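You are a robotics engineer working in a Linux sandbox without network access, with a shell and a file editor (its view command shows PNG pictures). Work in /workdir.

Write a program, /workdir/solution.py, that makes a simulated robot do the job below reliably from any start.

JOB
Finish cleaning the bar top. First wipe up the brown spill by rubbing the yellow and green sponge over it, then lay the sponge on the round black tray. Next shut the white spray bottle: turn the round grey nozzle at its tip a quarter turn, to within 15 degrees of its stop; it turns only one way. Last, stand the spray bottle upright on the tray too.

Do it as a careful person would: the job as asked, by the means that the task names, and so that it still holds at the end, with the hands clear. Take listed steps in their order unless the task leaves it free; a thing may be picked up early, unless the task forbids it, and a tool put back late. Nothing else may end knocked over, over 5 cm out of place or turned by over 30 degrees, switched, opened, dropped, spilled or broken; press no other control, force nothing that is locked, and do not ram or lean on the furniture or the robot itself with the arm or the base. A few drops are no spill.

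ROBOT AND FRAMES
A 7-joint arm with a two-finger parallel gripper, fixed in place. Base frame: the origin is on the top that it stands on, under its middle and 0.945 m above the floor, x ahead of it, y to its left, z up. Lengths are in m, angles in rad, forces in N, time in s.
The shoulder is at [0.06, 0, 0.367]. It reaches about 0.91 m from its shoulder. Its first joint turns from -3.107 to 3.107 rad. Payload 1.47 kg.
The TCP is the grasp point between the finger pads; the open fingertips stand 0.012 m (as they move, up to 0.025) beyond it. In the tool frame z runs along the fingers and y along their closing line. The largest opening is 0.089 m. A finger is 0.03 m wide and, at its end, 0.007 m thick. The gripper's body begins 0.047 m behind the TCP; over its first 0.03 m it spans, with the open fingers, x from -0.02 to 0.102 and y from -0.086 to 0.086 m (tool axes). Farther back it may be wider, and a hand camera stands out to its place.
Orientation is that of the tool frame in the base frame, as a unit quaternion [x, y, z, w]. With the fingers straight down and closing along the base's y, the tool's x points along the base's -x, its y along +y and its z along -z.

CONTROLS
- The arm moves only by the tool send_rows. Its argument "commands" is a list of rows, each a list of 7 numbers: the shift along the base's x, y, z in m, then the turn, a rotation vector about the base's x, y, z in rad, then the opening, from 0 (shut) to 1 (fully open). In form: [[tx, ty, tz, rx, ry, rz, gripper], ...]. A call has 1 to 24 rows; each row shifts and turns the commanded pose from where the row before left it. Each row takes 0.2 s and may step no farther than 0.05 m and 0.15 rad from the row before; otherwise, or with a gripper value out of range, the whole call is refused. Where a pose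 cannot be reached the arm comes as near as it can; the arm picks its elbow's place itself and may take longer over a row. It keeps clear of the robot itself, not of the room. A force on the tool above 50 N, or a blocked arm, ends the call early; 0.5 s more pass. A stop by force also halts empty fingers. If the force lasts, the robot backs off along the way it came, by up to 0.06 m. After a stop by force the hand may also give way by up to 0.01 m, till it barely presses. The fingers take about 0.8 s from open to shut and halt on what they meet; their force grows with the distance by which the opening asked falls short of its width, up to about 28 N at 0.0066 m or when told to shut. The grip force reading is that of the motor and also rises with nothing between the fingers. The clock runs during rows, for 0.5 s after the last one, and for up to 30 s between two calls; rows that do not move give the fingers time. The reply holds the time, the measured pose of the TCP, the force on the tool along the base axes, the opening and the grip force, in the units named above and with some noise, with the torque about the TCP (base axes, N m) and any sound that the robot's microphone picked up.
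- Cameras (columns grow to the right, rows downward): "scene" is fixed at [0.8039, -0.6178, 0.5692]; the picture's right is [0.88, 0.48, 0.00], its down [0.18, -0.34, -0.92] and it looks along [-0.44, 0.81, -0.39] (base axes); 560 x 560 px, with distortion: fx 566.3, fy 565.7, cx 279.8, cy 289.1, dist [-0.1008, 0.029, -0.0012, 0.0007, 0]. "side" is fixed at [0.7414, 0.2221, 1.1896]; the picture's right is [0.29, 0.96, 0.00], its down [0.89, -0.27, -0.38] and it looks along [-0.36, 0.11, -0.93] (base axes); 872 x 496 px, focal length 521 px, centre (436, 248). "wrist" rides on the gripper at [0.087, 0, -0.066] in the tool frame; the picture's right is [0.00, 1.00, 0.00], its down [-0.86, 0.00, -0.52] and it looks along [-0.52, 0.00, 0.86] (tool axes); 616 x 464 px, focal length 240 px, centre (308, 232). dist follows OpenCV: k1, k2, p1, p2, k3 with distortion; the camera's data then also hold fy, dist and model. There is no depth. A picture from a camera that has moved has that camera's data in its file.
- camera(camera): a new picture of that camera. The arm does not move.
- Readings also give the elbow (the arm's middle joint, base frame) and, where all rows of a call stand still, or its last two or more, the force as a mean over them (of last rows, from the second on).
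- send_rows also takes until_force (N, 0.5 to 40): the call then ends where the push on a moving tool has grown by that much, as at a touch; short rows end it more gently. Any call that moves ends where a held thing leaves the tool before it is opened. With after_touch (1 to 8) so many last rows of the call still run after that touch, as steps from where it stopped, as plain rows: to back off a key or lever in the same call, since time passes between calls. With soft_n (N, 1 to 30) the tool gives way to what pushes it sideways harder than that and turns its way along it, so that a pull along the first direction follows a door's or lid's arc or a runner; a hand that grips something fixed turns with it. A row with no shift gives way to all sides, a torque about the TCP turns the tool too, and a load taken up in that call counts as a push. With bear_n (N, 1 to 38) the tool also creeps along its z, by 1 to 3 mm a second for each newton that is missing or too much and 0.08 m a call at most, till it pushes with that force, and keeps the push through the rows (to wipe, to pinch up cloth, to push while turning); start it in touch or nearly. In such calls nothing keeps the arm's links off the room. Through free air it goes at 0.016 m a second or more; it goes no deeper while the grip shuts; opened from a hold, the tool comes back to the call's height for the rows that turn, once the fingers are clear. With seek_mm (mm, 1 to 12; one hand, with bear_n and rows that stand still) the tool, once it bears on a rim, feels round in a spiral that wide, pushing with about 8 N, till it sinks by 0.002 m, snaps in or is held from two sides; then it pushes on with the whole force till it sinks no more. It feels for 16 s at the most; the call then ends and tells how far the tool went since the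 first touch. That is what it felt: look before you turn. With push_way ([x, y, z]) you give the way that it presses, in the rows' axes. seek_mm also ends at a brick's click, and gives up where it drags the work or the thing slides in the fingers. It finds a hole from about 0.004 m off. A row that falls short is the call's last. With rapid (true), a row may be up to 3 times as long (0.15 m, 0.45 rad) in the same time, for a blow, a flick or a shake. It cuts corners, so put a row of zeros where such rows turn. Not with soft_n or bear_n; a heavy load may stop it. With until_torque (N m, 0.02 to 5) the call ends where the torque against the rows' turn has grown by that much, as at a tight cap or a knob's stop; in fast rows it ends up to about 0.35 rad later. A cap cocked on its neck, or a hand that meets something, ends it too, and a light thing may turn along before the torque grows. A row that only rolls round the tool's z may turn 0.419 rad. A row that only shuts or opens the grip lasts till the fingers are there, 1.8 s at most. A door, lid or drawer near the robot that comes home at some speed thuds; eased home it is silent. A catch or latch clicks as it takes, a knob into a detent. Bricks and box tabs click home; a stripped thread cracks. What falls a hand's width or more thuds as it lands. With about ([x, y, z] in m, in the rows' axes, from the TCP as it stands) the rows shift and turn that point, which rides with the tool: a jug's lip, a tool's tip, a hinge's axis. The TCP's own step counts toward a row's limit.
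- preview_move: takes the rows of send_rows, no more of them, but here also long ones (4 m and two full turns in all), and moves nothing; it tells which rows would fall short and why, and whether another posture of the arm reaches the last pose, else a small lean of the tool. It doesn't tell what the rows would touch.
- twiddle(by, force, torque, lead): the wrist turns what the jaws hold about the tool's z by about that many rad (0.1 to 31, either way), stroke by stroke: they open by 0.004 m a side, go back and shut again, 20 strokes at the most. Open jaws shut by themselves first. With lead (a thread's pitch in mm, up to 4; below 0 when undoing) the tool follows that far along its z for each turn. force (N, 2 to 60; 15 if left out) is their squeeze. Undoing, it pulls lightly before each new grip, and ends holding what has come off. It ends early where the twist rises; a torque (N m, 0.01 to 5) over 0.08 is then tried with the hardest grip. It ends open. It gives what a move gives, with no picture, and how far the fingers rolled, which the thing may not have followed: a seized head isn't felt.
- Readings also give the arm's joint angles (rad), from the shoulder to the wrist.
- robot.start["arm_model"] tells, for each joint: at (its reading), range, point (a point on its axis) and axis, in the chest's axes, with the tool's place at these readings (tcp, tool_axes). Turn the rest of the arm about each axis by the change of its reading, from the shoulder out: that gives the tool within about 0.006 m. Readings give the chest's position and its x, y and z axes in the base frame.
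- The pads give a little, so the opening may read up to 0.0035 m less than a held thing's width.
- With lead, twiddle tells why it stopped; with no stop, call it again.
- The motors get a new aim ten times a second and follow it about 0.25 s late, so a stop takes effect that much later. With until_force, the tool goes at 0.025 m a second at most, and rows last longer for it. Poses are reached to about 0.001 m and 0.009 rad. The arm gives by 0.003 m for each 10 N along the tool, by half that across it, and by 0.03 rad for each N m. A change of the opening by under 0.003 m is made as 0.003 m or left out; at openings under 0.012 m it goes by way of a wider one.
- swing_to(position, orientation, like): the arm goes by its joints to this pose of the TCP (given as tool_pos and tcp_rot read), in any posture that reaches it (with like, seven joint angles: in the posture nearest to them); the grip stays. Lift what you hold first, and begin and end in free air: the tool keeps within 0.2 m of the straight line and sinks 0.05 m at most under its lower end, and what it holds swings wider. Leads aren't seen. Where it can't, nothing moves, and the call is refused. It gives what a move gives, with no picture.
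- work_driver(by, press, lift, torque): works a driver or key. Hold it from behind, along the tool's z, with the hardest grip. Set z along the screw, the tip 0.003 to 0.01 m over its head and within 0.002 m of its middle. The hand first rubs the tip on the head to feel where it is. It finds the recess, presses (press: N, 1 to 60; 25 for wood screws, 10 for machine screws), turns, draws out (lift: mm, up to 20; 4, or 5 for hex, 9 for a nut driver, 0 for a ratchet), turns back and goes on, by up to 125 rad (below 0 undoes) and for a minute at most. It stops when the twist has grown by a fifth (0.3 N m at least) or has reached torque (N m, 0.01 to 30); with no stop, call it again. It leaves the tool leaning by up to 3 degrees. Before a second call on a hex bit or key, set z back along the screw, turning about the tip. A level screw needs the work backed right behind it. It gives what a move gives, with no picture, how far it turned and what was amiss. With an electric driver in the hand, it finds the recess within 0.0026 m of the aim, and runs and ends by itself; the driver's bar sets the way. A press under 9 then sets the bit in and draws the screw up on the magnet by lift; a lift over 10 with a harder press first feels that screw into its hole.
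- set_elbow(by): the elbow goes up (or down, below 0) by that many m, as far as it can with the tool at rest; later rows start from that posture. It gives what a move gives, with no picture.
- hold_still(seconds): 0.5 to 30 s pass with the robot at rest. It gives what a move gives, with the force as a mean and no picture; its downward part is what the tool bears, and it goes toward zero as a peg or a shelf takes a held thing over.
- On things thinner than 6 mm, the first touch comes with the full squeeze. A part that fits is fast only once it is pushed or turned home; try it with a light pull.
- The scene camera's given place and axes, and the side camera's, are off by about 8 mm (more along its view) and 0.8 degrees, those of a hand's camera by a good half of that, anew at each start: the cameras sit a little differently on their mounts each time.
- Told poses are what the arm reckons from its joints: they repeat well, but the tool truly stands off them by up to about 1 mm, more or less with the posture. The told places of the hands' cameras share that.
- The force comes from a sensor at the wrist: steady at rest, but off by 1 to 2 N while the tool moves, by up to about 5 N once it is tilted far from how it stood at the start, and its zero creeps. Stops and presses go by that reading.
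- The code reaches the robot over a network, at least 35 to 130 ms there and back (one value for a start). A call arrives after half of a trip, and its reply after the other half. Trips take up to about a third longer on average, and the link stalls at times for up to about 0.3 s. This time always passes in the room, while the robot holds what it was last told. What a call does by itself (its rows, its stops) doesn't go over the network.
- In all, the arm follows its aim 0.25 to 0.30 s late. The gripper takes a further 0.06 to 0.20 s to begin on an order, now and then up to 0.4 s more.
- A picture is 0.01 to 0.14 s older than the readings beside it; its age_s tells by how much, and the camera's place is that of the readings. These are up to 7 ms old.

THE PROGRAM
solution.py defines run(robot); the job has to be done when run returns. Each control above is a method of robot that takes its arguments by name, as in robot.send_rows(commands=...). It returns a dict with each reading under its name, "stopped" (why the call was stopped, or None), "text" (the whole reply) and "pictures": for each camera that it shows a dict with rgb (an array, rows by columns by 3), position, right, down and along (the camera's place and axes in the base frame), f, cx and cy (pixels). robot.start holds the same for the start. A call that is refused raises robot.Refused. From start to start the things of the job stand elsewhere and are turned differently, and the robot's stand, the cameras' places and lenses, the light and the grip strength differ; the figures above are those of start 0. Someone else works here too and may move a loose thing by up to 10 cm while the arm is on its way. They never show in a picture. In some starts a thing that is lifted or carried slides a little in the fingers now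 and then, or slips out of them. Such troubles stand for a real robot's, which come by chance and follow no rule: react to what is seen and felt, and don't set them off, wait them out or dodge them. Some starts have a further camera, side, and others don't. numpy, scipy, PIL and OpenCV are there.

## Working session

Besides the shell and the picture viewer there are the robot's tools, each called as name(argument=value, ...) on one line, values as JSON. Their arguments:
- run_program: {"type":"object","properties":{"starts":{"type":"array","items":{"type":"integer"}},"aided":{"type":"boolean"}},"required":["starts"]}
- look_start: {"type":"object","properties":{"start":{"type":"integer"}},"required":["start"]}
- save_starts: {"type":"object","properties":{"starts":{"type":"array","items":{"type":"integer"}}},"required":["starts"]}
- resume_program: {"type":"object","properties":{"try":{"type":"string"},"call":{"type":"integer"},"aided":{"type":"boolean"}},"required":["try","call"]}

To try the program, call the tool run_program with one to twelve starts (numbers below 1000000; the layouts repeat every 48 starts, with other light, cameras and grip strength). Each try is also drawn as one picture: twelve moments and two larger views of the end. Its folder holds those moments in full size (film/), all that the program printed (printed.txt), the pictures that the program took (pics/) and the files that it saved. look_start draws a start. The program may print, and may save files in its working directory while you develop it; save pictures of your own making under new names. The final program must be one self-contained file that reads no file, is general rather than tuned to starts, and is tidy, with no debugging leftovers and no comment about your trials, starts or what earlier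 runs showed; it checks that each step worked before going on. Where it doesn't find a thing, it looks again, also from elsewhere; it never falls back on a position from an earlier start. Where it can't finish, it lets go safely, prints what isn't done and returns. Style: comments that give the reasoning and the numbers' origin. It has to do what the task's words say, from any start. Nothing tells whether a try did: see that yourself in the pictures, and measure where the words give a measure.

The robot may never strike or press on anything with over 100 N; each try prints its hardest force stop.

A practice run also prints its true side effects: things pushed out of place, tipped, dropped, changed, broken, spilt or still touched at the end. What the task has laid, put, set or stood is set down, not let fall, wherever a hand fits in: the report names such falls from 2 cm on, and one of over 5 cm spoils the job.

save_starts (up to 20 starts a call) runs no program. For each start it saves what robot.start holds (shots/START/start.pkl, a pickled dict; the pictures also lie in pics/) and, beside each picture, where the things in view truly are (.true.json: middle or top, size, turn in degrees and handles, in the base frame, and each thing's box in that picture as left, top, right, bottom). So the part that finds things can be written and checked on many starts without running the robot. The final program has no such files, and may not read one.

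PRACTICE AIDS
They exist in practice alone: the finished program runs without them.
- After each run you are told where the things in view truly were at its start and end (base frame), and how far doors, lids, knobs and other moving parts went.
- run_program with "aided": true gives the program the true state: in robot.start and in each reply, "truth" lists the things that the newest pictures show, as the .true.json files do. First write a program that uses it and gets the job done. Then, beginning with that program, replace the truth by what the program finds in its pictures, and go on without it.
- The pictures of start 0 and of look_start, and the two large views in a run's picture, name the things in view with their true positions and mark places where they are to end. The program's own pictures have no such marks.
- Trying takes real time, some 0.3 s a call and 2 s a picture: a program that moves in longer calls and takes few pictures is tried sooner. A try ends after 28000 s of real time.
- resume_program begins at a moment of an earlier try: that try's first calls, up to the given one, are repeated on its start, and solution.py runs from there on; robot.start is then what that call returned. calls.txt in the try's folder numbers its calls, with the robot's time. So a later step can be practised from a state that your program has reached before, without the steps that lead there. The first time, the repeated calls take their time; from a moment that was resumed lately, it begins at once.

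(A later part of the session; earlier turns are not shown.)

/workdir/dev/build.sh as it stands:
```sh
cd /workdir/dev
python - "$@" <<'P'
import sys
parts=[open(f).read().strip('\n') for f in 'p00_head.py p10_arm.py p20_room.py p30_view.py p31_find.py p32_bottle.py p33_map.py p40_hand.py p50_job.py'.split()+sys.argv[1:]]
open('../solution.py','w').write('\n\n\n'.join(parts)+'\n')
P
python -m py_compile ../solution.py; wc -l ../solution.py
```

```bash
cd /workdir/dev && sed -n 235,430p p50_job.py
```

```text
        """Update the tray, and the sponge on it, from above; gives the pictures."""
        room = self.room
        views = self.overview(room.tray.place)
        room.tray = find_tray(views, room.tray) or self.relocate(find_tray, room.tray, "tray")
        self.see_sponge(views)
        return views

    def on_tray(self, thing):
        """Whether the sponge or the bottle, 0.11 m long at most, is within the rim."""
        return (level_distance(thing.place, self.room.tray.place) < TRAY_RADIUS - 0.065
                and thing.rest in ("flat", "flipped"))

    # ------------------------------------------------------------ holding and letting go

    def held_thing(self):
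        """Where the held thing is now, going by the grip."""
        pos, rot = self.hand.pose
        own = rot @ self.grip[1].T
        return Thing(pos - own @ self.grip[0], np.arctan2(own[1, 0], own[0, 0]))

    def resting(self, thing):
        """The thing as it would rest on the bar or the tray below it."""
        inside = level_distance(thing.place, self.room.tray.place) < TRAY_RADIUS
        return thing._replace(place=thing.place * LEVEL + inside * TRAY_FLOOR * EZ)

    def lower(self, touch):
        """Lower the held thing till what is under it bears on it with this force.
        It may have slid in the fingers, so the whole way is felt for."""
        hand, here = self.hand, self.held_thing()
        lowest = shifted(hand.pose, self.resting(here).place - here.place - 0.005 * EZ)
        hanging = hand.load()
        for _ in range(3):
            # The reading is noisy in motion, so a stop is confirmed at rest.
            stopped = hand.follow([lowest], speed=0.012, until_force=touch)
            if not stopped or hanging - hand.load() > 0.4 * touch:
                return

    def let_go(self):
        """Set down what is held, if anything, and draw the hand back from it."""
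        hand, room = self.hand, self.room
        if not self.holds:
            return
        out = (self.held_thing().place - room.tray.place) * LEVEL
        off_rim = np.linalg.norm(out) - TRAY_RADIUS
        held = self.has_sponge() if self.holds == "sponge" else hand.gap > 0.01
        if held and abs(off_rim) < 0.07:
            hand.follow([shifted(hand.pose, (np.copysign(0.07, off_rim) - off_rim) * unit(out))],
                        until_force=5)
        if held:
            # The bottle weighs 8 N: most of that, so that it stands flat.
            self.lower(2.5 if self.holds == "sponge" else 5.5)
        thing, holds, self.holds = self.resting(self.held_thing()), self.holds, ""
        if holds == "sponge":
            room.sponge = thing
            hand.grip(SPONGE[1] + 0.018)
            hand.move([shifted(hand.pose, 0.07 * EZ)])
        else:
            room.bottle = thing
            self.leave_neck(holding(thing, self.grip))

    def leave_neck(self, pose):
        """Open by steps while sinking between trigger and shoulder, then withdraw.
        Barely open, the fingers still steady the bottle as it rocks upright."""
        hand = self.hand
        hand.grip(0.039)
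        hand.follow([shifted(pose, -0.005 * EZ)], speed=0.03)
        hand.grip(NECK_GAP)
        for duck in (NECK_DUCK, NECK_DUCK + 0.004):
            low = shifted(pose, -duck * EZ)
            hand.follow([low, backed_off(low, 0.03)], speed=0.025)
            if hand.load() - self.unloaded < 1.5:
                break
            hand.follow([low], speed=0.025)       # it has caught: try a little lower
        hand.move([backed_off(low, 0.07)], speed=0.05)

    # ------------------------------------------------------------ the sponge

    def sponge_places(self):
        """Places for the sponge on the tray, with their costs: on the half
        that is away from the bottle, which leaves that a free way in."""
        tray = self.room.tray.place
        away = np.arctan2(*(tray - self.room.bottle.place)[1::-1])
        return [(tray + 0.075 * heading(away + side) + TRAY_FLOOR * EZ, 0.004 * abs(side))
                for side in np.radians([0, 45, -45, 90, -90])]

    def errand(self, yaw):
        """The outermost places that the sponge has to reach next, turned this way."""
        if not len(self.wet):
            return [Thing(self.room.tray.place + TRAY_FLOOR * EZ, yaw)]
        track = wipe_track(self.wet, yaw)
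        return track[:2] + track[-2:]

    def plan_pickup(self, sponge):
        """The best grip on a sponge lying there for its errand, and its plan; or None twice."""
        paths, costs, grips = [], [], []
        for turned in SPONGE_TURNS:
            errand = self.errand(sponge.yaw + turned)
            places = [sponge] + carry_places(sponge, errand[0]) + errand
            for grip, cost in sponge_grips():
                path = [holding(place, grip) for place in places]
                paths.append([shifted(path[0], 0.065 * EZ)] + path)
                costs.append(cost + 0.003 * abs(turned))
                grips.append(grip)
        stages = [Stage(MAX_GAP, touch="bar")] * 2 + [Stage(SPONGE_GRIP, touch="bar")] * (len(places) - 1)
        plan = self.plan(paths, stages, costs)
        return plan and grips[plan.index], plan

    def take_sponge(self):
        """Get the sponge into the fingers, first drawing it out to where they fit."""
        room = self.room
        for _ in range(15):
            if room.sponge.rest in ("side", "end"):
                self.topple_sponge()
                continue
            grip, plan = self.plan_pickup(room.sponge)
            clearance = plan.clearance if plan else 0
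            if clearance < 0.03 and self.drag_sponge(self.roomier_place(clearance)):
                continue
            if plan is None:
                raise Trouble("the sponge is out of reach")
            if self.pick_up(grip, plan.posture):
                return
        raise Trouble("the sponge could not be picked up")

    def pick_up(self, grip, posture):
        hand = self.hand
        hand.grip(MAX_GAP)
        hand.travel(posture)
        if not self.see_sponge():
            return False
        pose = holding(self.room.sponge, grip)
        hand.move([shifted(pose, 0.04 * EZ)])
        if not hand.follow([pose], speed=0.025, until_force=6):
            hand.grip(SPONGE_GRIP)
            if self.has_sponge():
                self.holds, self.grip = "sponge", grip
                hand.follow([shifted(pose, CARRY * EZ)], speed=0.06)
                if self.has_sponge():
                    return True
            self.holds = ""
            hand.grip(MAX_GAP)
        hand.move([shifted(pose, 0.065 * EZ)])
        self.see_sponge()
        return False

    def has_sponge(self):
        """Empty fingers at this opening read no force."""
        return self.hand.squeeze > 2.5 and self.hand.gap > SPONGE_GRIP - 0.004

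    def check_sponge(self):
        if not self.has_sponge():
            raise Trouble("the sponge slipped out")

    def roomier_place(self, clearance):
        """The nearest place on the way to the spill (or to the tray's middle, if it is
        in there) where the sponge can be gripped with room to spare; else the best."""
        sponge, tray, best = self.room.sponge, self.room.tray.place, None
        aim = tray if level_distance(sponge.place, tray) < TRAY_RADIUS else self.spill.mean(0)
        way = unit((aim - sponge.place) * LEVEL)
        for distance in np.arange(0.03, level_distance(aim, sponge.place), 0.025):
            there = sponge._replace(place=sponge.place + distance * way)
            dry = box_distance(there.to_own(self.wet), -SPONGE / 2, SPONGE / 2).min(initial=1)
            if clearance > 0.045 or dry < (0.003 if clearance else -0.01):
                break
            _, plan = self.plan_pickup(there)
            if plan and plan.clearance > clearance + 0.004:
                best, clearance = there.place, plan.clearance
        return best

    def drag_sponge(self, goal):
        """Draw the sponge towards a place under two fingertips: the hand reaches
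        farther that way, and fits into tighter corners. False if it cannot."""
        if goal is None:
            return False
        place = self.room.sponge.place
        way, distance = unit(goal - place), np.linalg.norm(goal - place)
        # Pressed behind its middle it slides; pressed ahead of it, it slowly rolls
        # over, so that is done only for want of reach, and for a short way.
        return any(self.press_and_draw(place + ahead * way + SPONGE[2] * EZ, way * min(most, distance + 0.006))
                   for ahead, most in ((-0.008, 1), (-0.008, 0.06), (-0.001, 0.04), (0.007, 0.025), (0.014, 0.018)))

    def topple_sponge(self):
        """Roll a sponge that stands on a narrow side back onto a broad one."""
        sponge = self.room.sponge
        height, across = sponge_size(sponge.rest)[2], heading(sponge.yaw + np.pi / 2)
        inward = np.sign(across @ (self.room.tray.place - sponge.place)) * across
        if not any(self.press_and_draw(sponge.place + 0.008 * way + height * EZ, height * way)
                   for way in (inward, -inward)):
            raise Trouble("the sponge stands on its side, out of reach")

    def press_and_draw(self, point, stroke):
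        """Press on the sponge at this point and draw along; False if out of reach."""
        hand, room, paths, costs = self.hand, self.room, [], []
        outward = np.arctan2(*(point - self.arm.shoulder)[1::-1])
        for side, lean, flip in product(np.radians([0, 15, -15, 35, -35, 90, -90, 135, -135, 180]),
                                        np.radians([12, 25, 35, 43, 50, 58]), (1, -1)):
```

```bash
cd /workdir/dev && cat p00_head.py p10_arm.py p20_room.py
```

```text
"""Wipe up the spill, lay the sponge on the tray, shut the spray bottle's nozzle
and stand the bottle on the tray.

Everything is found with the hand camera, which is first calibrated on its own
pictures. All else on the bar is mapped as an obstacle, and each grip is chosen
together with the arm's whole path that follows from it.
"""
from contextlib import suppress
from functools import cached_property, partial
from itertools import combinations, cycle, product
from typing import NamedTuple

import cv2
import numpy as np
from scipy import ndimage, optimize
from scipy.spatial import ConvexHull
from scipy.spatial.transform import Rotation

# ---------------------------------------------------------------- geometry

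EX, EY, EZ = np.eye(3)
LEVEL = EX + EY                  # a factor that drops the height


def unit(v):
    v = np.asarray(v, float)
    return v / np.linalg.norm(v, axis=-1, keepdims=True)


def heading(angle):
    """Level unit vector at this angle from the base's x."""
    angle = np.asarray(angle, float)
    return np.stack([np.cos(angle), np.sin(angle), 0 * angle], -1)


def turn(axis, angle):
    """Rotation matrices about one axis, for one angle or an array of them."""
    x, y, z = unit(axis)
    k = np.array([[0, -z, y], [z, 0, -x], [-y, x, 0]])
    angle = np.asarray(angle, float)[..., None, None]
    return np.eye(3) + np.sin(angle) * k + (1 - np.cos(angle)) * (k @ k)


def tool_frame(along, closing):
    """Tool orientation from the fingers' direction and their closing line."""
    z = unit(along)
    y = unit(closing - z * (z @ closing))
    return np.column_stack([np.cross(y, z), y, z])


def apply(rot, v):
    return (rot @ np.asarray(v)[..., None])[..., 0]


def transposed(rot):
    return np.swapaxes(rot, -1, -2)


def wrap(angle, period=2 * np.pi):
    return (angle + period / 2) % period - period / 2


# ---------------------------------------------------------------- the arm

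# robot.start["arm_model"] turned back to all readings zero: the arm then points
# straight up and its joints turn about z, y, z, y, z, y, z.
UPPER_ARM = np.array([0.0525, 0, 0.293])     # shoulder to elbow
FOREARM = np.array([-0.0775, 0, 0.3425])     # elbow to wrist
WRIST_TO_TCP = np.array([-0.076, 0, 0.2467])
TOOL_AT_ZERO = np.diag([-1.0, -1.0, 1.0])
STRETCHED = 0.40                             # joint 4 with the elbow straight

# Balls (x, y, z, radius) round each link's outline as the fixed cameras see it,
# from the shoulder (links 2, 3), the elbow (4) or the wrist (5, 6).
LINK_BALLS = {
    2: [(0, .075, 0, .058), (0, .075, .06, .056), (0, .075, .115, .056), (0, 0, .115, .052)],
    3: [(0, 0, .17, .052), (0, 0, .225, .052), (.02, .015, .27, .056), (.0525, .025, .293, .056)],
    4: [(0, -.075, 0, .056), (0, -.025, 0, .054), (-.04, -.075, .042, .054),
        (-.0775, -.07, .085, .052), (-.0775, -.015, .09, .054), (-.0775, 0, .14, .05)],
    5: [(0, 0, -.16, .05), (0, -.025, -.115, .048), (0, -.05, -.075, .046),
        (0, -.058, -.04, .044), (0, -.052, 0, .048)],
    6: [(0, .02, 0, .052), (-.04, .012, 0, .052), (-.076, 0, 0, .05), (-.076, 0, .045, .047),
        (-.076, 0, .09, .044)],
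}
# The gripper's body and its camera, in the tool frame.
BODY_BALLS = [(0, .018, -.115, .04), (0, -.018, -.115, .04), (0, .025, -.078, .03),
              (0, -.025, -.078, .03), (.05, 0, -.105, .022),
              (.087, .008, -.076, .024), (.087, -.008, -.076, .024)]
MAX_GAP = 0.089
FINGER_WIDTH = 0.03


def fingertip(gap):
    """How far the tips stand beyond the TCP: each finger rides on a 0.055 m
    link, which gives the stated 0.012 m when open and 0.025 m near shut."""
    return np.sqrt(0.055 ** 2 - (0.0355 - (MAX_GAP - gap) / 2) ** 2) - 0.030


def hand_balls(gap):
    """Balls round the hand, in the tool frame, at this opening."""
    tip = fingertip(gap)
    balls = list(BODY_BALLS)
    for side in (-1, 1):
        balls += [(x, side * (gap / 2 + .004), tip - back, .007)
                  for x in (-.009, .009) for back in (.006, .02, .034)]
        balls += [(0, side * (gap / 2 + .014), tip - .048, .018),
                  (0, side * (gap / 2 + .024), tip - .066, .02),
                  (0, side * (gap / 4 + .04), -.08, .02)]
    return np.array(balls)


class Arm:
    """Kinematics, for whole arrays of postures at once."""

    def __init__(self, start):
        self.shoulder = np.array(start["chest position"]) + start["arm_model"]["point"][1]
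        self.low, self.high = np.array(start["arm_model"]["range"]).T

    def links(self, q):
        """Each link's orientation, a point on each joint's axis, and the TCP."""
        rots = [turn(EZ, q[..., 0])]
        for i in range(1, 7):
            rots.append(rots[-1] @ turn(EY if i % 2 else EZ, q[..., i]))
        shoulder = self.shoulder + 0 * q[..., :3]
        elbow = shoulder + rots[2] @ UPPER_ARM
        wrist = elbow + rots[3] @ FOREARM
        tcp = wrist + rots[5] @ WRIST_TO_TCP
        return rots, [shoulder, shoulder, shoulder, elbow, wrist, wrist, tcp]

    def pose(self, q):
        rots, points = self.links(np.asarray(q, float))
        return points[6], rots[6] @ TOOL_AT_ZERO

    def balls(self, q, hand):
        """Centres and radii of all balls: the links' first, then those of `hand`."""
        rots, points = self.links(q)
        parts = [(rots[k - 1], points[k - 1], np.array(b)) for k, b in LINK_BALLS.items()]
        parts.append((rots[6] @ TOOL_AT_ZERO, points[6], hand))
        centres = [p[..., None, :] + b[:, :3] @ transposed(r) for r, p, b in parts]
        return np.concatenate(centres, -2), np.concatenate([b[:, 3] for _, _, b in parts])

    def slack(self, q):
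        """Angle left to the nearest joint limit or to the straight elbow."""
        return np.minimum(np.minimum(q - self.low, self.high - q).min(-1), q[..., 3] - STRETCHED)

    def postures(self, pos, rot, count=48):
        """Postures for each of the poses, and the index of the pose of each.
        Joint 7 is sampled. It fixes the wrist, whose distance fixes joint 4;
        the elbow then swings round till axes 5 and 6 are square."""
        pos, rot = np.reshape(pos, (-1, 3)), np.reshape(rot, (-1, 3, 3))
        index = np.repeat(np.arange(len(pos)), count)
        q7 = np.tile(np.linspace(self.low[6], self.high[6], count + 2)[1:-1], len(pos))
        r6 = rot[index] @ TOOL_AT_ZERO @ turn(EZ, -q7)
        reach = pos[index] - r6 @ WRIST_TO_TCP - self.shoulder
        a, b = np.linalg.norm(UPPER_ARM), np.linalg.norm(FOREARM)
        cosine = ((reach ** 2).sum(1) - a * a - b * b) / (2 * a * b)
        index, q7, r6, reach, cosine = (v[abs(cosine) < 1] for v in (index, q7, r6, reach, cosine))
        q4 = STRETCHED + np.arccos(cosine)
        bend = turn(EY, q4)
        own = unit(UPPER_ARM + bend @ FOREARM)
        own_up = np.cross(own, EY)
        line, axis5, axis6 = unit(reach), bend[:, :, 2], r6[:, :, 1]
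        lean = (axis6 * line).sum(1)
        across = unit(axis6 - lean[:, None] * line)
        swing = -(axis5 * own).sum(1) * lean / ((axis5 * own_up).sum(1) * np.sqrt(1 - lean ** 2))
        found = []
        for side in (-1, 1):
            rest = side * np.sqrt(np.maximum(0, 1 - swing ** 2))
            up = swing[:, None] * across + rest[:, None] * np.cross(line, across)
            r3 = (np.stack([line, np.cross(up, line), up], -1)
                  @ np.stack([own, EY + 0 * own, own_up], -2))
            m = transposed(r3 @ bend) @ r6
            q5, q6 = np.arctan2(-m[:, 0, 1], m[:, 1, 1]), np.arctan2(-m[:, 2, 0], m[:, 2, 2])
            for s in (-1, 1):
                found.append(np.column_stack([
                    np.arctan2(s * r3[:, 1, 2], s * r3[:, 0, 2]),
                    s * np.arccos(np.clip(r3[:, 2, 2], -1, 1)),
                    np.arctan2(s * r3[:, 2, 1], -s * r3[:, 2, 0]), q4, q5, q6, q7]))
        q, index = np.concatenate(found), np.tile(index, 4)
        good = np.tile(abs(swing) < 1, 4) & (self.slack(q) > 0)
        return q[good], index[good]

    def step(self, q, pos, rot, rounds=3):
        """Go on to a nearby pose with the least joint motion, as rows do.
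        Gives the new postures and how far each falls short."""
        for last in [False] * rounds + [True]:
            rots, points = self.links(q)
            m = rot @ transposed(rots[6] @ TOOL_AT_ZERO)
            spin = np.stack([m[..., 2, 1] - m[..., 1, 2], m[..., 0, 2] - m[..., 2, 0],
                             m[..., 1, 0] - m[..., 0, 1]], -1) / 2
            miss = np.concatenate([pos - points[6], 0.3 * spin], -1)
            if last:
                return q, np.linalg.norm(miss, axis=-1)
            axes = np.stack([r[..., 1 if i % 2 else 2] for i, r in enumerate(rots)], -2)
            levers = points[6][..., None, :] - np.stack(points, -2)
            jac = np.concatenate([np.cross(axes, levers), 0.3 * axes], -1)
            gram = transposed(jac) @ jac + 2e-5 * np.eye(6)
            q = q + np.clip((jac @ np.linalg.solve(gram, miss[..., None]))[..., 0], -0.4, 0.4)
# ---------------------------------------------------------------- the things

# Sizes of the job's things, measured from rectified close views.
SPONGE = np.array([0.09, 0.06, 0.032])
SCOURER = 0.007                  # thickness of its green layer
# How it is turned from lying flat, green side up, in each way that it can rest.
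SPONGE_RESTS = {"flat": np.eye(3), "flipped": turn(EX, np.pi), "side": turn(EX, np.pi / 2),
                "end": turn(EY, np.pi / 2) @ turn(EX, np.pi / 2)}
TRAY_RADIUS, TRAY_RIM, TRAY_FLOOR = 0.175, 0.024, 0.004
TRAY_FLAT = 0.15                 # radius of the level part
# The bottle's frame: origin on the bar under the neck, x from nozzle to tail.
NOZZLE_Z, NOZZLE_RADIUS = 0.2585, 0.012
NOZZLE_TIP, NOZZLE_ROOT = -0.0565, -0.0425
NECK_Z, NECK_WIDTH, COLLAR_Z = 0.193, 0.031, 0.218
BOTTLE_BOXES = np.array([        # body, shoulder, neck, head, trigger and tail
    [(-.054, -.029, 0), (.054, .029, .115)], [(-.036, -.024, 0), (.036, .024, .15)],
    [(-.02, -.018, 0), (.02, .018, .228)], [(-.058, -.012, .236), (.04, .012, .271)],
    [(-.047, -.007, .2), (.04, .007, .24)]])
BOTTLE_BALLS = np.array([(x, 0, z, .031) for x in (-.024, .024) for z in (.031, .07, .11)]
                        + [(-.038, 0, .25, .022), (.02, 0, .25, .022)])
# The robot's own stand: the plate it is bolted to, and the camera pole on it.
PLATE = np.array([(-0.135, -0.135, 0.0), (0.15, 0.22, 0.102)])
POLE, POLE_RADIUS, COLUMN_RADIUS = np.array([-0.1, 0.17]), 0.04, 0.06
TALLEST = 0.36                   # nothing on the bar is taller than a spirit bottle


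class Thing(NamedTuple):
    """Something that rests on the bar or the tray."""
    place: np.ndarray            # middle of its underside
    yaw: float = 0.0
    rest: str = "flat"           # for the sponge: which face it lies on

    def to_base(self, points):
        return self.place + np.asarray(points) @ turn(EZ, self.yaw).T

    def to_own(self, points):
        return (points - self.place) @ turn(EZ, self.yaw)


def sponge_size(rest):
    return abs(SPONGE_RESTS[rest]) @ SPONGE


def level_distance(a, b):
    return np.linalg.norm((np.asarray(a) - b)[..., :2], axis=-1)


def box_distance(points, low, high):
    out = np.maximum(low - points, points - high)
    return np.linalg.norm(np.maximum(out, 0), axis=-1) + np.minimum(out.max(-1), 0)


# ---------------------------------------------------------------- planning

N_LINK = sum(len(balls) for balls in LINK_BALLS.values())
N_UPPER = len(LINK_BALLS[2]) + len(LINK_BALLS[3])
N_BODY = N_LINK + len(BODY_BALLS)
# The hand's place is known to a millimetre or two, the elbow's only to about
# 0.02 m, so the hand's clearance counts for that much more.
HAND_BONUS = 0.02
ROOMY = 0.055                    # more clearance than this earns nothing
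TIGHT = 0.022                    # less than this rules a plan out
MIN_SLACK = 0.16                 # nearer a limit, rows start to shift the elbow


class Trouble(Exception):
    """A step did not work; it may be tried again after a new look."""


class Stage(NamedTuple):
    """The state of the hand at one pose of a plan."""
    gap: float
    held: np.ndarray = np.zeros((0, 4))   # balls round a held thing, tool frame
    touch: str = ""                       # "bar" or "bottle": what fingers may touch
    carrying_bottle: bool = False


class Plan(NamedTuple):
    index: int                   # which of the candidate paths
    posture: np.ndarray          # at its first pose
    clearance: float


class Room:
    """What the arm must keep clear of, and plans that do so."""

    GRID_LOW, GRID_STEP = np.array([-0.3, -1.05, 0.0]), 0.01
    GRID_SHAPE = (146, 211, 46)

    def __init__(self, arm):
        self.arm = arm
        self.clutter = None      # grid of distances, once the bar has been surveyed
        self.bottle = self.sponge = self.tray = None
        self.random = np.random.default_rng(0)

    def clutter_distance(self, points):
        if self.clutter is None:
            return np.hypot(np.maximum(points[..., 2] - TALLEST, 0),
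                            np.maximum(0.25 - level_distance(points, self.arm.shoulder), 0))
        cells = np.moveaxis((points - self.GRID_LOW) / self.GRID_STEP, -1, 0)
        above = np.maximum(cells[2] - self.GRID_SHAPE[2] + 1, 0) * self.GRID_STEP
        return ndimage.map_coordinates(self.clutter, cells, order=1, mode="nearest") + above

    def fixed_distance(self, points):
        """Distance to everything but the bar top, the bottle and the arm."""
        d = np.minimum(self.clutter_distance(points), box_distance(points, *PLATE))
        d = np.minimum(d, np.linalg.norm(points[..., :2] - POLE, axis=-1) - POLE_RADIUS)
        if self.tray is not None:
            off_rim = abs(level_distance(points, self.tray.place) - TRAY_RADIUS + 0.008) - 0.008
            d = np.minimum(d, np.hypot(np.maximum(off_rim, 0),
                                       np.maximum(points[..., 2] - TRAY_RIM, 0)))
        return d

    def bottle_distance(self, points):
        own = self.bottle.to_own(points)
        return np.min([box_distance(own, *box) for box in BOTTLE_BOXES], 0)

    def sponge_distance(self, points):
        size = sponge_size(self.sponge.rest)
        return box_distance(self.sponge.to_own(points), size * [-0.5, -0.5, 0], size * [0.5, 0.5, 1])

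    def clearance(self, q, stage):
        """The least clearance of arm, hand and load, for each posture."""
        centre, radius = self.arm.balls(q, np.vstack([hand_balls(stage.gap), stage.held]))
        d = self.fixed_distance(centre)
        upto = N_BODY if stage.touch == "bar" or stage.carrying_bottle else None
        d[..., :upto] = np.minimum(d[..., :upto], centre[..., :upto, 2])
        if self.bottle is not None and not stage.carrying_bottle:
            upto = N_BODY if stage.touch == "bottle" else None
            d[..., :upto] = np.minimum(d[..., :upto], self.bottle_distance(centre[..., :upto, :]))
        if self.sponge is not None and not stage.touch and not len(stage.held):
            d = np.minimum(d, self.sponge_distance(centre))
        outer = centre[..., N_UPPER:, :]
        column = np.hypot(level_distance(outer, self.arm.shoulder),
                          np.maximum(outer[..., 2] - self.arm.shoulder[2], 0)) - COLUMN_RADIUS
        d[..., N_UPPER:] = np.minimum(d[..., N_UPPER:], column)
        d[..., N_LINK:] += HAND_BONUS
        # The upper arm against the wrist and all beyond it.
        first = N_LINK - len(LINK_BALLS[6])
        apart = np.linalg.norm(centre[..., first:, None, :] - centre[..., None, :N_UPPER, :], axis=-1)
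        d[..., first:] = np.minimum(d[..., first:], (apart - radius[:N_UPPER]).min(-1))
        return (d - radius).min(-1)

    def plan(self, paths, stages, now, costs=0.0, start=None):
        """The best of several tool paths (lists of poses, one per stage) and
        the posture to begin it in, or None. Each is followed from many
        postures, or from `start` alone. Clearance counts most, then room in the
        joints, then nearness to the posture `now`; `costs` are in metres."""
        pos = np.array([[p for p, _ in path] for path in paths])
        rot = np.array([[r for _, r in path] for path in paths])
        if start is None:
            first, index = self.arm.postures(pos[:, 0], rot[:, 0])
        else:
            first, index = np.tile(start, (len(paths), 1)), np.arange(len(paths))
        q, slack, clear = first, self.arm.slack(first), np.full(len(first), ROOMY)
        least_slack = MIN_SLACK if start is None else MIN_SLACK / 2
        for k, stage in enumerate(stages):
            q, miss = self.arm.step(q, pos[index, k], rot[index, k])
            slack = np.minimum(slack, np.where(miss < 0.001, self.arm.slack(q), 0))
            first, index, q, slack, clear = (
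                v[slack > least_slack] for v in (first, index, q, slack, clear))
            parts = np.array_split(q, len(q) // 1000 + 1)      # to keep the arrays small
            clear = np.minimum(clear, np.concatenate([self.clearance(part, stage) for part in parts]))
            first, index, q, slack, clear = (
                v[clear > (TIGHT if start is None else TIGHT / 2)]
                for v in (first, index, q, slack, clear))
            if not len(q):
                return None
        merit = (clear + 0.04 * np.minimum(slack, 0.45) - (costs + np.zeros(len(paths)))[index]
                 - 0.003 * np.linalg.norm(first - now, axis=1))
        best = merit.argmax()
        return Plan(index[best], first[best], clear[best])

    def route(self, start, goal, stage):
        """Postures between which the joints can move linearly in free air
        (two random trees, grown till they meet, then pulled straight)."""
        ends = np.array([start, goal])
        at_ends = self.clearance(ends, stage) - 0.004
        end_slack = min(0.08, self.arm.slack(ends).min() - 0.01)

        def last_free(a, b):
            """The share of the way from a to b that is free."""
            share = np.linspace(0, 1, int(abs(a - b).max() / 0.04) + 2)
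            q = a + share[:, None] * (b - a)
            # Ask for 0.045 m, and for less only next to an end that has less.
            from_ends = np.linalg.norm(q[:, None] - ends, axis=-1)
            need = np.minimum(0.045, (at_ends + 0.025 * from_ends).min(1))
            bad = (self.clearance(q, stage) < need) | (self.arm.slack(q) < end_slack)
            return share[max(bad.argmax() - 2, 0)] if bad.any() else 1.0

        trees = [[[start]], [[goal]]]            # each node is its way from the root
        way = [start, goal] if last_free(start, goal) == 1 else None
        for k in range(1500):
            if way:
                break
            aim = (start + self.random.random() * (goal - start)
                   + self.random.normal(size=7) * min(0.3 + k / 60, 1.5))
            aim = np.clip(aim, self.arm.low + 0.1, self.arm.high - 0.1)
            reached = []
            for tree in (trees[k % 2], trees[1 - k % 2]):
                node = min(tree, key=lambda n: np.abs(n[-1] - aim).sum())
                share = last_free(node[-1], aim)
                if share == 0:
                    break
                aim = node[-1] + share * (aim - node[-1])
                tree.append(node + [aim])
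                reached.append(tree[-1])
            if len(reached) == 2 and share == 1:
                way = reached[k % 2] + reached[1 - k % 2][-2::-1]
        if not way:
            raise Trouble("no free way for the arm")
        for _ in range(60):
            if len(way) == 2:
                break
            i, j = sorted(self.random.choice(len(way) - 1, 2, replace=False))
            a, b = (way[n] + self.random.choice([0, 0.5, 1]) * (way[n + 1] - way[n]) for n in (i, j))
            if last_free(a, b) == 1:
                way = way[:i + 1] + [a, b] + way[j + 1:]
                way = [q for n, q in enumerate(way) if n == 0 or abs(q - way[n - 1]).max() > 1e-9]
        kept = [0]
        while kept[-1] < len(way) - 1:
            kept.append(next(j for j in range(len(way) - 1, kept[-1], -1)
                             if j == kept[-1] + 1 or last_free(way[kept[-1]], way[j]) == 1))
        return [way[j] for j in kept[1:]]
```

```bash
cd /workdir/dev && cat p40_hand.py spy.py t5.py fake.py
```

```text
# ---------------------------------------------------------------- moving

def between(a, b, share):
    """The pose that far along the straight way from pose a to pose b."""
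    spin = Rotation.from_matrix(b[1] @ a[1].T).as_rotvec()
    return a[0] + share * (b[0] - a[0]), Rotation.from_rotvec(share * spin).as_matrix() @ a[1]


def pose_change(a, b):
    return b[0] - a[0], Rotation.from_matrix(b[1] @ a[1].T).as_rotvec()


def shifted(pose, by):
    return pose[0] + by, pose[1]


def backed_off(pose, distance):
    return shifted(pose, -distance * pose[1][:, 2])


class Hand:
    """The robot's controls, in terms of poses, postures and openings."""

    ROW_TIME = 0.2

    def __init__(self, robot, arm, room):
        self.robot, self.arm, self.room = robot, arm, room
        self.reading = robot.start
        self.opening = MAX_GAP
        self.mount = Mount()

    @property
    def pose(self):
        return (np.array(self.reading["tool_pos"]),
                Rotation.from_quat(self.reading["tcp_rot"]).as_matrix())

    @property
    def posture(self):
        return np.array(self.reading["joint angles"])

    @property
    def gap(self):
        return self.reading["finger_gap"]

    @property
    def squeeze(self):
        return self.reading["gripper_force"]

    def call(self, control, **arguments):
        try:
            self.reading = getattr(self.robot, control)(**arguments)
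        except self.robot.Refused as refusal:
            raise Trouble(f"{control} was refused: {refusal}") from refusal
        return self.reading["stopped"]

    def send(self, steps, **options):
        """Run rows of shift and turn; gives the reason if they ended early."""
        rows = [[*map(float, step), self.opening / MAX_GAP] for step in steps]
        for first in range(0, len(rows), 24):
            stopped = self.call("send_rows", commands=rows[first:first + 24], **options)
            if stopped:
                return stopped
        return None

    def follow(self, poses, speed=0.1, spin=0.45, origin=None, **options):
        """Go straight from pose to pose, at these speeds (m/s, rad/s). With
        `origin` the steps are taken as if the tool began there."""
        steps = []
        for a, b in zip([origin or self.pose] + list(poses), poses):
            shift, twist = pose_change(a, b)
            seconds = max(np.linalg.norm(shift) / speed, np.linalg.norm(twist) / spin)
            count = int(seconds / self.ROW_TIME) + 1
            steps += [np.concatenate([shift, twist]) / count] * count
        return self.send(steps, **options)

    def move(self, poses, **options):
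        """Like follow, where nothing should end the move early."""
        stopped = self.follow(poses, **options)
        if stopped:
            raise Trouble(f"a move ended early: {stopped}")

    def grip(self, opening):
        if opening != self.opening or abs(self.gap - opening) > 0.004:
            self.opening = opening
            self.send(np.zeros((2, 6)))

    def load(self):
        """The downward force on the tool, as a mean at rest."""
        return -np.mean([self.rest()["ft_force"][2] for _ in range(2)])

    def rest(self):
        self.call("hold_still", seconds=0.5)
        return self.reading

    def travel(self, goal, stage=None):
        """Bring the arm into a posture through free air. Short swings keep
        the robot on the planned line; if it strays, the way is planned anew."""
        stage = stage or Stage(self.gap)
        for _ in range(4):
            if abs(self.posture - goal).max() < 0.01:
                return
            if all(self.swing(corner) for corner in self.room.route(self.posture, goal, stage)):
                return
        raise Trouble("the arm does not take the planned posture")

    def swing(self, goal):
        start = self.posture
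        weights = np.array([1, 1, 1, 1, 0.7, 0.7, 0.4])   # wrist joints sweep less
        count = int((abs(goal - start) * weights).max() / 0.7) + 1
        for q in np.linspace(start, goal, count + 1)[1:]:
            pos, rot = self.arm.pose(q)
            stopped = self.call("swing_to", position=pos.tolist(), like=q.tolist(),
                                orientation=Rotation.from_matrix(rot).as_quat().tolist())
            if stopped:
                raise Trouble(f"a swing ended early: {stopped}")
            if abs(self.posture - q).max() > 0.25:
                return False
        return True

    def picture(self):
        """A view from the hand camera, once the arm has settled."""
        self.rest()
        picture = self.robot.camera(camera="wrist")["pictures"]["wrist"]
        return View(picture, self.mount, self.pose, self.gap,
                    self.arm.balls(self.posture, hand_balls(self.gap)))


import pickle,time,sys,builtins,io
_OUT=io.StringIO()
def print(*a,**k):
    builtins.print(*a,file=_OUT,**k)
    f=sys._getframe(1)
    if f.f_code.co_name in ('attempt','wipe','run') or 'LOOSE' in str(a[0]) and 'sponge' not in str(a):builtins.print(*a,**k)
np.set_printoptions(precision=3,suppress=True,linewidth=200)
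if 'TRUTH' not in globals():TRUTH={}
LOG=[];JOB=[]
_ji=Job.__init__
def _j(s,r):JOB[:]=[s];_ji(s,r)
Job.__init__=_j
def _truth(r):
    for t in r.get('truth',[]) or []:
        o=TRUTH.get(t['name'])
        if o and t['name'] in ('sponge','spray bottle','round tray','coaster','spirit measure','plain tall glass','sugar dish','lemon-lime soda can','sugar-rimmed glass') and np.linalg.norm(np.array(o['centre'])-t['centre'])>.006:print('      TRUTH moved' if JOB and (JOB[0].holds and JOB[0].holds in t['name']) else '      TRUTH LOOSE',t['name'],o['centre'],'->',t['centre'],t.get('tilt',''))
        TRUTH[t['name']]=t
class Spy:
    def __init__(s,r):s.r=r;s.start=r.start;s.Refused=r.Refused;_truth(r.start);s.last=r.start;s.n=0
    def __getattr__(s,name):
        def f(**k):
            r=getattr(s.r,name)(**k);s.n+=1;_truth(r)
            fr=sys._getframe(1);names=[]
            while fr is not None and len(names)<3:
                if type(fr.f_locals.get('self')).__name__=='Job':names.append(fr.f_code.co_name)
                fr=fr.f_back
            who='<'.join(names)
            if name=='camera':
                LOG.append(dict(n=s.n,who=who,pic={a:b for a,b in r['pictures'][k['camera']].items() if a!='rgb'},png=cv2.imencode('.png',r['pictures'][k['camera']]['rgb'])[1],q=s.last['joint angles'],tool=(np.array(s.last['tool_pos']),Rotation.from_quat(s.last['tcp_rot']).as_matrix()),gap=s.last['finger_gap'],truth=dict(TRUTH),seen=[t['name'] for t in r.get('truth',[]) or []]));print(s.n,who,'PIC',len(LOG)-1)
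            else:
                s.last=r
                extra=[l[:120] for l in r['text'].split('\n') if not l.startswith(('t:','tool_pos','tcp_rot','ft_f','wrist_t','finger_g','gripper_f','joint a','elbow','chest','joints allow','mean force','stopped in'))]
                if name!='hold_still' or extra or 'stand_b' in who:print(s.n,who,name,'t',r['t'],r['tool_pos'],'F',r['ft_force'],'M',r.get('wrist_torque'),'gap',r['finger_gap'],r['gripper_force'],'dq %.2f'%abs(np.array(r['joint angles'])-k['like']).max() if 'like' in k else '',(r['stopped'] or '')[:70],extra or '')
            return r
        return f
_run=run
_plan=Room.plan
def _p(self,paths,stages,now,costs=0.0,start=None):
    t=time.time();r=_plan(self,paths,stages,now,costs,start);print('    plan',sys._getframe(2).f_code.co_name,len(paths),r and (int(r.index),round(float(r.clearance),3),r.posture),'%.1fs'%(time.time()-t));return r
Room.plan=_p
def _log(name,show):
    f=globals()[name]
    def g(*a,**k):
        r=f(*a,**k);print('    '+name,show(r));return r
    globals()[name]=g
_fb=lambda t:t and (t.place,round(float(np.degrees(t.yaw)),1),t.rest)
for _n in ('find_tray','find_bottle','find_sponge'):_log(_n,_fb)
_log('find_spill',lambda p:None if p is None else (len(p),p.mean(0)))
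_log('spill_remains',lambda r:(len(r[0]),r[1]))
_log('nozzle_scores',lambda r:(int(r.argmax()),round(float(r.max()),2)))
_bm=bottle_match
def bottle_match(v,b):
    r=_bm(v,b)
    if sys._getframe(1).f_code.co_name=='bottle_in_place':print('    match %.2f'%r)
    return r
def run(robot):
    try:_run(Spy(robot))
    finally:
        pickle.dump(dict(log=LOG,start={k:v for k,v in robot.start.items() if k!='pictures'}),open('log.pkl','wb'))
        open('spy.txt','w').write(_OUT.getvalue())
import sys,io,contextlib,traceback
exec(''.join(open(f).read() for f in 'p00_head.py p10_arm.py p20_room.py truthworld.py stub.py p40_hand.py p50_job.py spy.py fake.py'.split()))
for n in eval(sys.argv[1]):
    t=time.time();_OUT=io.StringIO();TRUTH.clear();F=Fake(n);o=io.StringIO()
    with contextlib.redirect_stdout(o):
        try:run(F)
        except Exception:print('EXC',traceback.format_exc()[-600:])
    o=_OUT;open(f'/tmp/fake{n}.txt','w').write(o.getvalue())
    L=o.getvalue().split('\n');bad=[l for l in L if l.startswith(('wipe','lay_','shut_','stand_','EXC','survey','inspect','Not','After')) or 'Error' in l]
    pl=[(l.split()[1][:9],l.split()[4].strip(',')) for l in L if l.startswith('    plan') and 'None' not in l and 'look_from' not in l and 'look_past' not in l]
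    builtins.print(n,'%.0fs sim %.0f'%(time.time()-t,F.t),'swings',sum('swing_to' in l for l in L),'noz %.0f'%F.noz,' '.join(a[:5]+b[1:] for a,b in pl),bad,flush=True)
# kinematic stand-in for the robot, for planner tests
from common import *
import copy
class Fake:
    class Refused(Exception):pass
    def __init__(s,n):
        d,T=load(n);s.T=T;s.start=dict(d,truth=list(T.values()));s.A=Arm(d);s.q=np.array(d['joint angles']);s.gap=.089;s.t=0;s.W=TW(T);s.sp=Thing(s.W.s,s.W.sy);s.b=Thing(s.W.b,s.W.by);s.noz=90.;s.hold=None;s.minc=9
    def rep(s,st=None):
        p,R=s.A.pose(s.q)
        return {'t':round(s.t,1),'tool_pos':np.round(p,4).tolist(),'tcp_rot':Rotation.from_matrix(R).as_quat().tolist(),'joint angles':s.q.tolist(),'finger_gap':s.gap,'gripper_force':8 if s.hold else 0,'ft_force':[0,0,-8 if s.hold=='b' and p[2]>.2 else 0],'stopped':st,'text':'t:'}
    def truth(s):
        T=copy.deepcopy(s.T);T['sponge']['centre']=(s.sp.place+[0,0,.016]).tolist();T['sponge']['corners']=s.sp.to_base([[.045,.03,0],[-.045,.03,0],[-.045,-.03,0],[.045,-.03,0]]).tolist()
        T['spray bottle']['centre']=s.b.to_base([-.002,0,.135]).tolist();T['spray bottle']['yaw']=np.degrees(s.b.yaw);T['spray bottle nozzle']['now']=s.noz
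        return list(T.values())
    def camera(s,camera):return {'pictures':{'wrist':{'rgb':np.zeros((2,2,3),np.uint8)}},'truth':s.truth()}
    def hold_still(s,seconds):s.t+=seconds;return s.rep()
    def swing_to(s,position,orientation,like):
        for q in np.linspace(s.q,like,8)[1:]:s.go(q)
        s.t+=1.7;return s.rep()
    def go(s,q,drag=False):
        p0,R0=s.A.pose(s.q);s.q=np.array(q);p,R=s.A.pose(q);M=R@R0.T;dy=np.arctan2(M[1,0],M[0,0])
        mv=lambda t:Thing(p+M@(t.place-p0),t.yaw+dy)
        if s.hold=='s' or drag:s.sp=mv(s.sp)
        if s.hold=='b':s.b=mv(s.b)
        if s.hold=='n':s.noz+=np.degrees(Rotation.from_matrix(M).as_rotvec()@heading(s.b.yaw))
    def send_rows(s,commands,**k):
        for c in commands:
            p,R=s.A.pose(s.q);c=np.array(c);w=c[6]*.089
            if w<.04 and not s.hold:
                if np.linalg.norm(p-s.sp.place)<.05 and w>.03:s.hold='s'
                elif w==0:s.hold='b' if p[2]<.22 else 'n'
            if w>.04 or w>.034 and s.hold=="b":s.hold=None
            s.gap={'b':.031,'n':.024}.get(s.hold,w)
            q,e=s.A.step(s.q,p+c[:3],Rotation.from_rotvec(c[3:6]).as_matrix()@R,5);s.go(q,'bear_n' in k and not s.hold);s.t+=.2
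            if e>.002 or s.A.slack(q)<0:return s.rep('short')
        s.t+=.5;return s.rep()
```

```bash
cd /workdir/dev && sh build.sh spy.py && (OMP_NUM_THREADS=1 nohup python t5.py 'range(48)' > /tmp/t5_all.txt 2>&1 &) ; sleep 1; echo started
```

```text
1975 ../solution.py
started
```

run_program(starts=[148,110,113], aided=false)

```text
start 148: the program ran to its end; ended at 276 s after 182 calls; force stops 0; side effects: none; picture: runs/014_start148/film.png
truly, at the start (base frame, m): sponge middle [0.279, -0.135, 0.016]; round tray middle [0.636, -0.212, 0.012], turned -45.0 degrees; spray bottle nozzle middle [0.552, -0.629, 0.259], turned to 90.0 degrees (shut 0.0, open 90.0); spray bottle middle [0.599, -0.644, 0.135], turned -18.0 degrees; twist-off cap middle [0.481, 0.064, 0.226], turned -15.0 degrees; ring pull middle [0.466, -0.053, 0.097], turned to -0.0 degrees (shut 0.0, open 85.0); pour spout middle [0.474, 0.219, 0.307], turned -21.0 degrees; scored flap middle [0.486, -0.062, 0.095], turned to 0.0 degrees (shut 0.0, open 80.0); pour spout middle [0.581, 0.183, 0.301], turned -21.0 degrees; peach bellini bottle middle [0.481, 0.064, 0.113], turned -15.0 degrees; lemon-lime soda can middle [0.474, -0.056, 0.05], turned -25.0 degrees; spirit measure middle [0.339, -0.035, 0.044], turned -45.0 degrees
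truly, at the end (base frame, m): sponge middle [0.639, -0.137, 0.02]; round tray middle [0.636, -0.212, 0.012], turned -45.0 degrees; spray bottle nozzle middle [0.636, -0.262, 0.263], turned to 0.0 degrees (shut 0.0, open 90.0); spray bottle middle [0.683, -0.276, 0.139], turned -17.0 degrees; spray bottle trigger middle [0.648, -0.266, 0.229], turned to -0.0 degrees (shut 0.0, open 20.0); scored flap middle [0.486, -0.062, 0.095], turned to 0.0 degrees (shut 0.0, open 80.0); ring pull middle [0.466, -0.053, 0.097], turned to -0.0 degrees (shut 0.0, open 85.0); coaster middle [0.736, -0.445, 0.003], turned -37.0 degrees; ice cube middle [0.848, -0.075, 0.194], turned -51.0 degrees; plain tall glass middle [0.888, -0.364, 0.113], turned -45.0 degrees; ice cube middle [0.859, -0.062, 0.221], turned -38.0 degrees; ice cube middle [0.829, -0.053, 0.194], turned -47.0 degrees
truly, parts that move: spray bottle nozzle turns from 0 (shut) to 90 (open) degrees: 90 at the start, -0 to 90 on the way, 0 at the end; ring pull turns from 0 (shut) to 85 (open) degrees: -0 at the start, -0 to -0 on the way, -0 at the end; scored flap turns from 0 (shut) to 80 (open) degrees: 0 at the start, 0 to 0 on the way, 0 at the end; spray bottle trigger turns from 0 (shut) to 20 (open) degrees: -0 at the start, -0 to -0 on the way, -0 at the end; top bar drawer unit drawer slides from 0 (shut) to 475 (open) mm: 0 at the start, 0 to 0 on the way, 0 at the end
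The spill is wiped up, the nozzle is shut, and sponge and bottle are on the tray.

start 110: the program ran to its end; ended at 273 s after 171 calls; force stops 0; side effects: none; picture: runs/014_start110/film.png
truly, at the start (base frame, m): sponge middle [0.542, 0.537, 0.016]; round tray middle [0.636, 0.212, 0.012], turned -135.0 degrees; spray bottle nozzle middle [0.205, 0.211, 0.259], turned to 90.0 degrees (shut 0.0, open 90.0); spray bottle middle [0.237, 0.174, 0.135], turned -50.0 degrees; spray bottle trigger middle [0.213, 0.202, 0.225], turned to -0.0 degrees (shut 0.0, open 20.0)
truly, at the end (base frame, m): sponge middle [0.709, 0.212, 0.02]; round tray middle [0.636, 0.212, 0.012], turned -135.0 degrees; spray bottle nozzle middle [0.529, 0.188, 0.263], turned to 0.4 degrees (shut 0.0, open 90.0); spray bottle middle [0.572, 0.211, 0.139], turned 29.0 degrees; spray bottle trigger middle [0.54, 0.194, 0.229], turned to -0.0 degrees (shut 0.0, open 20.0); ice cube middle [0.786, -0.01, 0.221], turned -128.0 degrees; ice cube middle [0.773, 0.001, 0.194], turned -141.0 degrees; ice cube middle [0.796, 0.02, 0.194], turned -137.0 degrees; twist-off cap middle [0.912, 0.368, 0.226], turned -105.0 degrees; plain tall glass middle [0.484, -0.039, 0.113], turned -135.0 degrees; sugar-rimmed glass middle [0.79, 0.004, 0.113], turned -135.0 degrees; scored flap middle [0.786, 0.363, 0.095], turned to 0.0 degrees (shut 0.0, open 80.0); ring pull middle [0.795, 0.383, 0.097], turned to -0.0 degrees (shut 0.0, open 85.0)
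truly, parts that move: spray bottle nozzle turns from 0 (shut) to 90 (open) degrees: 90 at the start, 0.4 to 90 on the way, 0.4 at the end; spray bottle trigger turns from 0 (shut) to 20 (open) degrees: -0 at the start, -0 to -0 on the way, -0 at the end; scored flap turns from 0 (shut) to 80 (open) degrees: 0 at the start, 0 to 0 on the way, 0 at the end; ring pull turns from 0 (shut) to 85 (open) degrees: -0 at the start, -0 to -0 on the way, -0 at the end
The spill is wiped up, the nozzle is shut, and sponge and bottle are on the tray.

start 113: the program ran to its end; ended at 260 s after 169 calls; force stops 0; side effects: none; picture: runs/014_start113/film.png
truly, at the start (base frame, m): sponge middle [0.484, 0.528, 0.016]; round tray middle [0.601, 0.177, 0.012], turned -135.0 degrees; spray bottle nozzle middle [0.225, 0.389, 0.259], turned to 90.0 degrees (shut 0.0, open 90.0); spray bottle middle [0.223, 0.34, 0.135], turned -92.0 degrees; spray bottle trigger middle [0.224, 0.376, 0.225], turned to -0.0 degrees (shut 0.0, open 20.0)
truly, at the end (base frame, m): sponge middle [0.669, 0.146, 0.02]; round tray middle [0.601, 0.177, 0.012], turned -135.0 degrees; spray bottle nozzle middle [0.562, 0.3, 0.263], turned to 0.0 degrees (shut 0.0, open 90.0); spray bottle middle [0.561, 0.251, 0.139], turned -91.0 degrees; ice cube middle [0.751, -0.045, 0.221], turned -128.0 degrees; ice cube middle [0.76, -0.016, 0.194], turned -137.0 degrees; ice cube middle [0.737, -0.035, 0.194], turned -141.0 degrees; spray bottle trigger middle [0.561, 0.287, 0.229], turned to -0.0 degrees (shut 0.0, open 20.0); sugar-rimmed glass middle [0.755, -0.031, 0.113], turned -135.0 degrees; twist-off cap middle [0.877, 0.333, 0.226], turned -105.0 degrees;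 pour spout middle [0.996, 0.232, 0.301], turned -111.0 degrees; scored flap middle [0.751, 0.327, 0.095], turned to 0.0 degrees (shut 0.0, open 80.0); ring pull middle [0.76, 0.347, 0.097], turned to -0.0 degrees (shut 0.0, open 85.0); plain tall glass middle [0.449, -0.074, 0.113], turned -135.0 degrees
truly, parts that move: spray bottle nozzle turns from 0 (shut) to 90 (open) degrees: 90 at the start, -0 to 90 on the way, 0 at the end; spray bottle trigger turns from 0 (shut) to 20 (open) degrees: -0 at the start, -0 to -0 on the way, -0 at the end; ring pull turns from 0 (shut) to 85 (open) degrees: -0 at the start, -0 to -0 on the way, -0 at the end; scored flap turns from 0 (shut) to 80 (open) degrees: 0 at the start, 0 to 0 on the way, 0 at the end
The spill is wiped up, the nozzle is shut, and sponge and bottle are on the tray.
```

```bash
cd /workdir; cat /tmp/t5_all.txt | cut -c1-220; ls runs/014_start148 runs/014_start148/film; ps aux | grep t5.py | head -2
```

```text
0 13s sim 196 swings 52 noz 0 plan_.031 carry.031 carry.036 turn_.053 stand.049 []
1 18s sim 211 swings 56 noz 0 plan_.051 press.055 plan_.055 carry.05 carry.036 turn_.055 stand.054 []
2 21s sim 204 swings 52 noz -0 plan_.055 press.046 plan_.055 carry.055 carry.036 turn_.055 stand.054 []
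3 29s sim 194 swings 47 noz -0 plan_.055 carry.055 carry.036 turn_.055 stand.055 []
4 12s sim 194 swings 49 noz 0 plan_.055 carry.055 carry.036 turn_.055 stand.052 []
5 28s sim 201 swings 48 noz -0 plan_.055 carry.055 carry.036 turn_.055 turn_.055 stand.055 []
6 21s sim 210 swings 51 noz 0 plan_.05 press.031 plan_.05 press.045 plan_.054 carry.054 carry.036 turn_.055 stand.055 []
7 18s sim 204 swings 50 noz 0 plan_.04 plan_.055 press.035 plan_.055 carry.055 carry.036 turn_.055 stand.055 []
8 19s sim 222 swings 59 noz 0 plan_.055 press.029 plan_.055 press.022 plan_.055 carry.055 carry.036 turn_.055 stand.055 []
9 28s sim 207 swings 47 noz -0 plan_.035 plan_.055 press.027 plan_.055 carry.055 carry.036 turn_.055 turn_.055 stand.055 []
10 20s sim 214 swings 58 noz 0 plan_.055 press.055 plan_.054 carry.054 carry.036 turn_.055 stand.048 []
11 17s sim 188 swings 49 noz 0 plan_.055 carry.051 carry.036 turn_.055 stand.054 []
12 16s sim 184 swings 46 noz 0 plan_.055 carry.055 carry.036 turn_.055 stand.055 []
13 18s sim 208 swings 53 noz 0 plan_.055 press.055 plan_.055 carry.055 carry.036 turn_.055 stand.034 []
14 18s sim 195 swings 51 noz -0 plan_.055 carry.053 carry.036 turn_.055 stand.055 []
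15 16s sim 187 swings 46 noz 0 plan_.055 carry.054 carry.036 turn_.055 stand.05 []
16 13s sim 194 swings 49 noz 0 plan_.055 carry.054 carry.036 turn_.055 stand.033 []
17 16s sim 186 swings 45 noz -0 plan_.055 carry.049 carry.036 turn_.055 stand.033 []
18 19s sim 182 swings 47 noz 0 plan_.055 carry.055 carry.019 carry.052 turn_.055 stand.055 []
19 16s sim 227 swings 61 noz 0 plan_.055 press.032 plan_.05 press.047 plan_.055 carry.055 carry.036 turn_.055 stand.032 []
20 15s sim 184 swings 47 noz 0 plan_.055 carry.055 carry.036 turn_.055 stand.028 []
21 14s sim 186 swings 45 noz -0 plan_.04 carry.033 carry.034 turn_.055 stand.038 []
22 16s sim 203 swings 50 noz 0 plan_.048 press.054 plan_.048 carry.048 carry.036 turn_.055 stand.043 []
23 16s sim 183 swings 44 noz 0 plan_.055 carry.055 carry.036 turn_.055 stand.053 []
24 20s sim 198 swings 47 noz 0 plan_.055 press.055 plan_.055 carry.055 carry.036 turn_.055 stand.036 []
25 20s sim 190 swings 43 noz 0 plan_.055 press.055 plan_.055 carry.055 carry.036 turn_.055 stand.037 []
26 16s sim 215 swings 56 noz -0 plan_.055 press.051 plan_.055 carry.055 carry.036 turn_.055 stand.044 []
27 16s sim 184 swings 44 noz 0 plan_.054 carry.045 carry.036 turn_.055 stand.055 []
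28 19s sim 183 swings 45 noz 0 plan_.055 carry.055 carry.036 turn_.055 stand.054 []
29 15s sim 179 swings 42 noz 0 plan_.055 carry.055 carry.036 turn_.055 stand.055 []
30 22s sim 200 swings 48 noz -0 plan_.055 carry.055 carry.036 turn_.055 turn_.055 stand.055 []
31 15s sim 211 swings 52 noz 0 plan_.055 press.055 plan_.055 carry.055 carry.036 turn_.055 stand.033 []
32 19s sim 198 swings 47 noz -0 plan_.055 carry.055 carry.036 turn_.055 turn_.055 stand.055 []
33 20s sim 197 swings 54 noz -0 plan_.055 carry.055 carry.036 turn_.055 stand.054 []
34 15s sim 204 swings 53 noz 0 plan_.055 carry.055 carry.036 turn_.055 stand.048 []
35 15s sim 210 swings 56 noz 0 plan_.049 press.028 plan_.038 carry.038 carry.036 turn_.055 stand.031 []
36 15s sim 194 swings 51 noz -0 plan_.055 carry.055 carry.036 turn_.055 stand.052 []
37 16s sim 199 swings 48 noz 0 plan_.055 press.055 plan_.055 carry.055 carry.036 turn_.055 stand.041 []
38 16s sim 205 swings 52 noz 0 plan_.055 press.047 plan_.055 carry.055 carry.036 turn_.055 stand.055 []
39 17s sim 193 swings 49 noz 0 plan_.037 carry.041 carry.036 turn_.055 stand.052 []
40 15s sim 206 swings 52 noz 0 plan_.055 press.055 plan_.055 carry.055 carry.036 turn_.055 stand.023 []
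41 19s sim 214 swings 55 noz 0 plan_.027 plan_.055 press.055 plan_.055 carry.054 carry.036 turn_.055 stand.054 []
42 16s sim 200 swings 49 noz 0 plan_.055 press.055 plan_.055 carry.055 carry.036 turn_.055 stand.046 []
43 18s sim 196 swings 46 noz 0 plan_.055 press.055 plan_.055 carry.055 carry.036 turn_.055 stand.054 []
44 18s sim 205 swings 52 noz -0 plan_.055 press.035 plan_.055 carry.055 carry.036 turn_.055 stand.055 []
45 15s sim 191 swings 47 noz -0 plan_.053 carry.053 carry.036 turn_.055 stand.033 []
46 20s sim 207 swings 53 noz 0 plan_.055 press.055 plan_.055 carry.055 carry.036 turn_.055 stand.053 []
47 14s sim 190 swings 49 noz -0 plan_.045 carry.045 carry.036 turn_.052 stand.044 []
runs/014_start148:
calls.txt
film
film.png
log.pkl
pics
printed.txt
solution.py
spy.txt

runs/014_start148/film:
00_0s.png
01_16s.png
02_33s.png
03_60s.png
04_79s.png
05_101s.png
06_114s.png
07_141s.png
08_171s.png
09_203s.png
10_243s.png
11_276s.png
agent     4961  0.0  0.0   4320  2648 ?        S    23:55   0:00 grep t5.py
```

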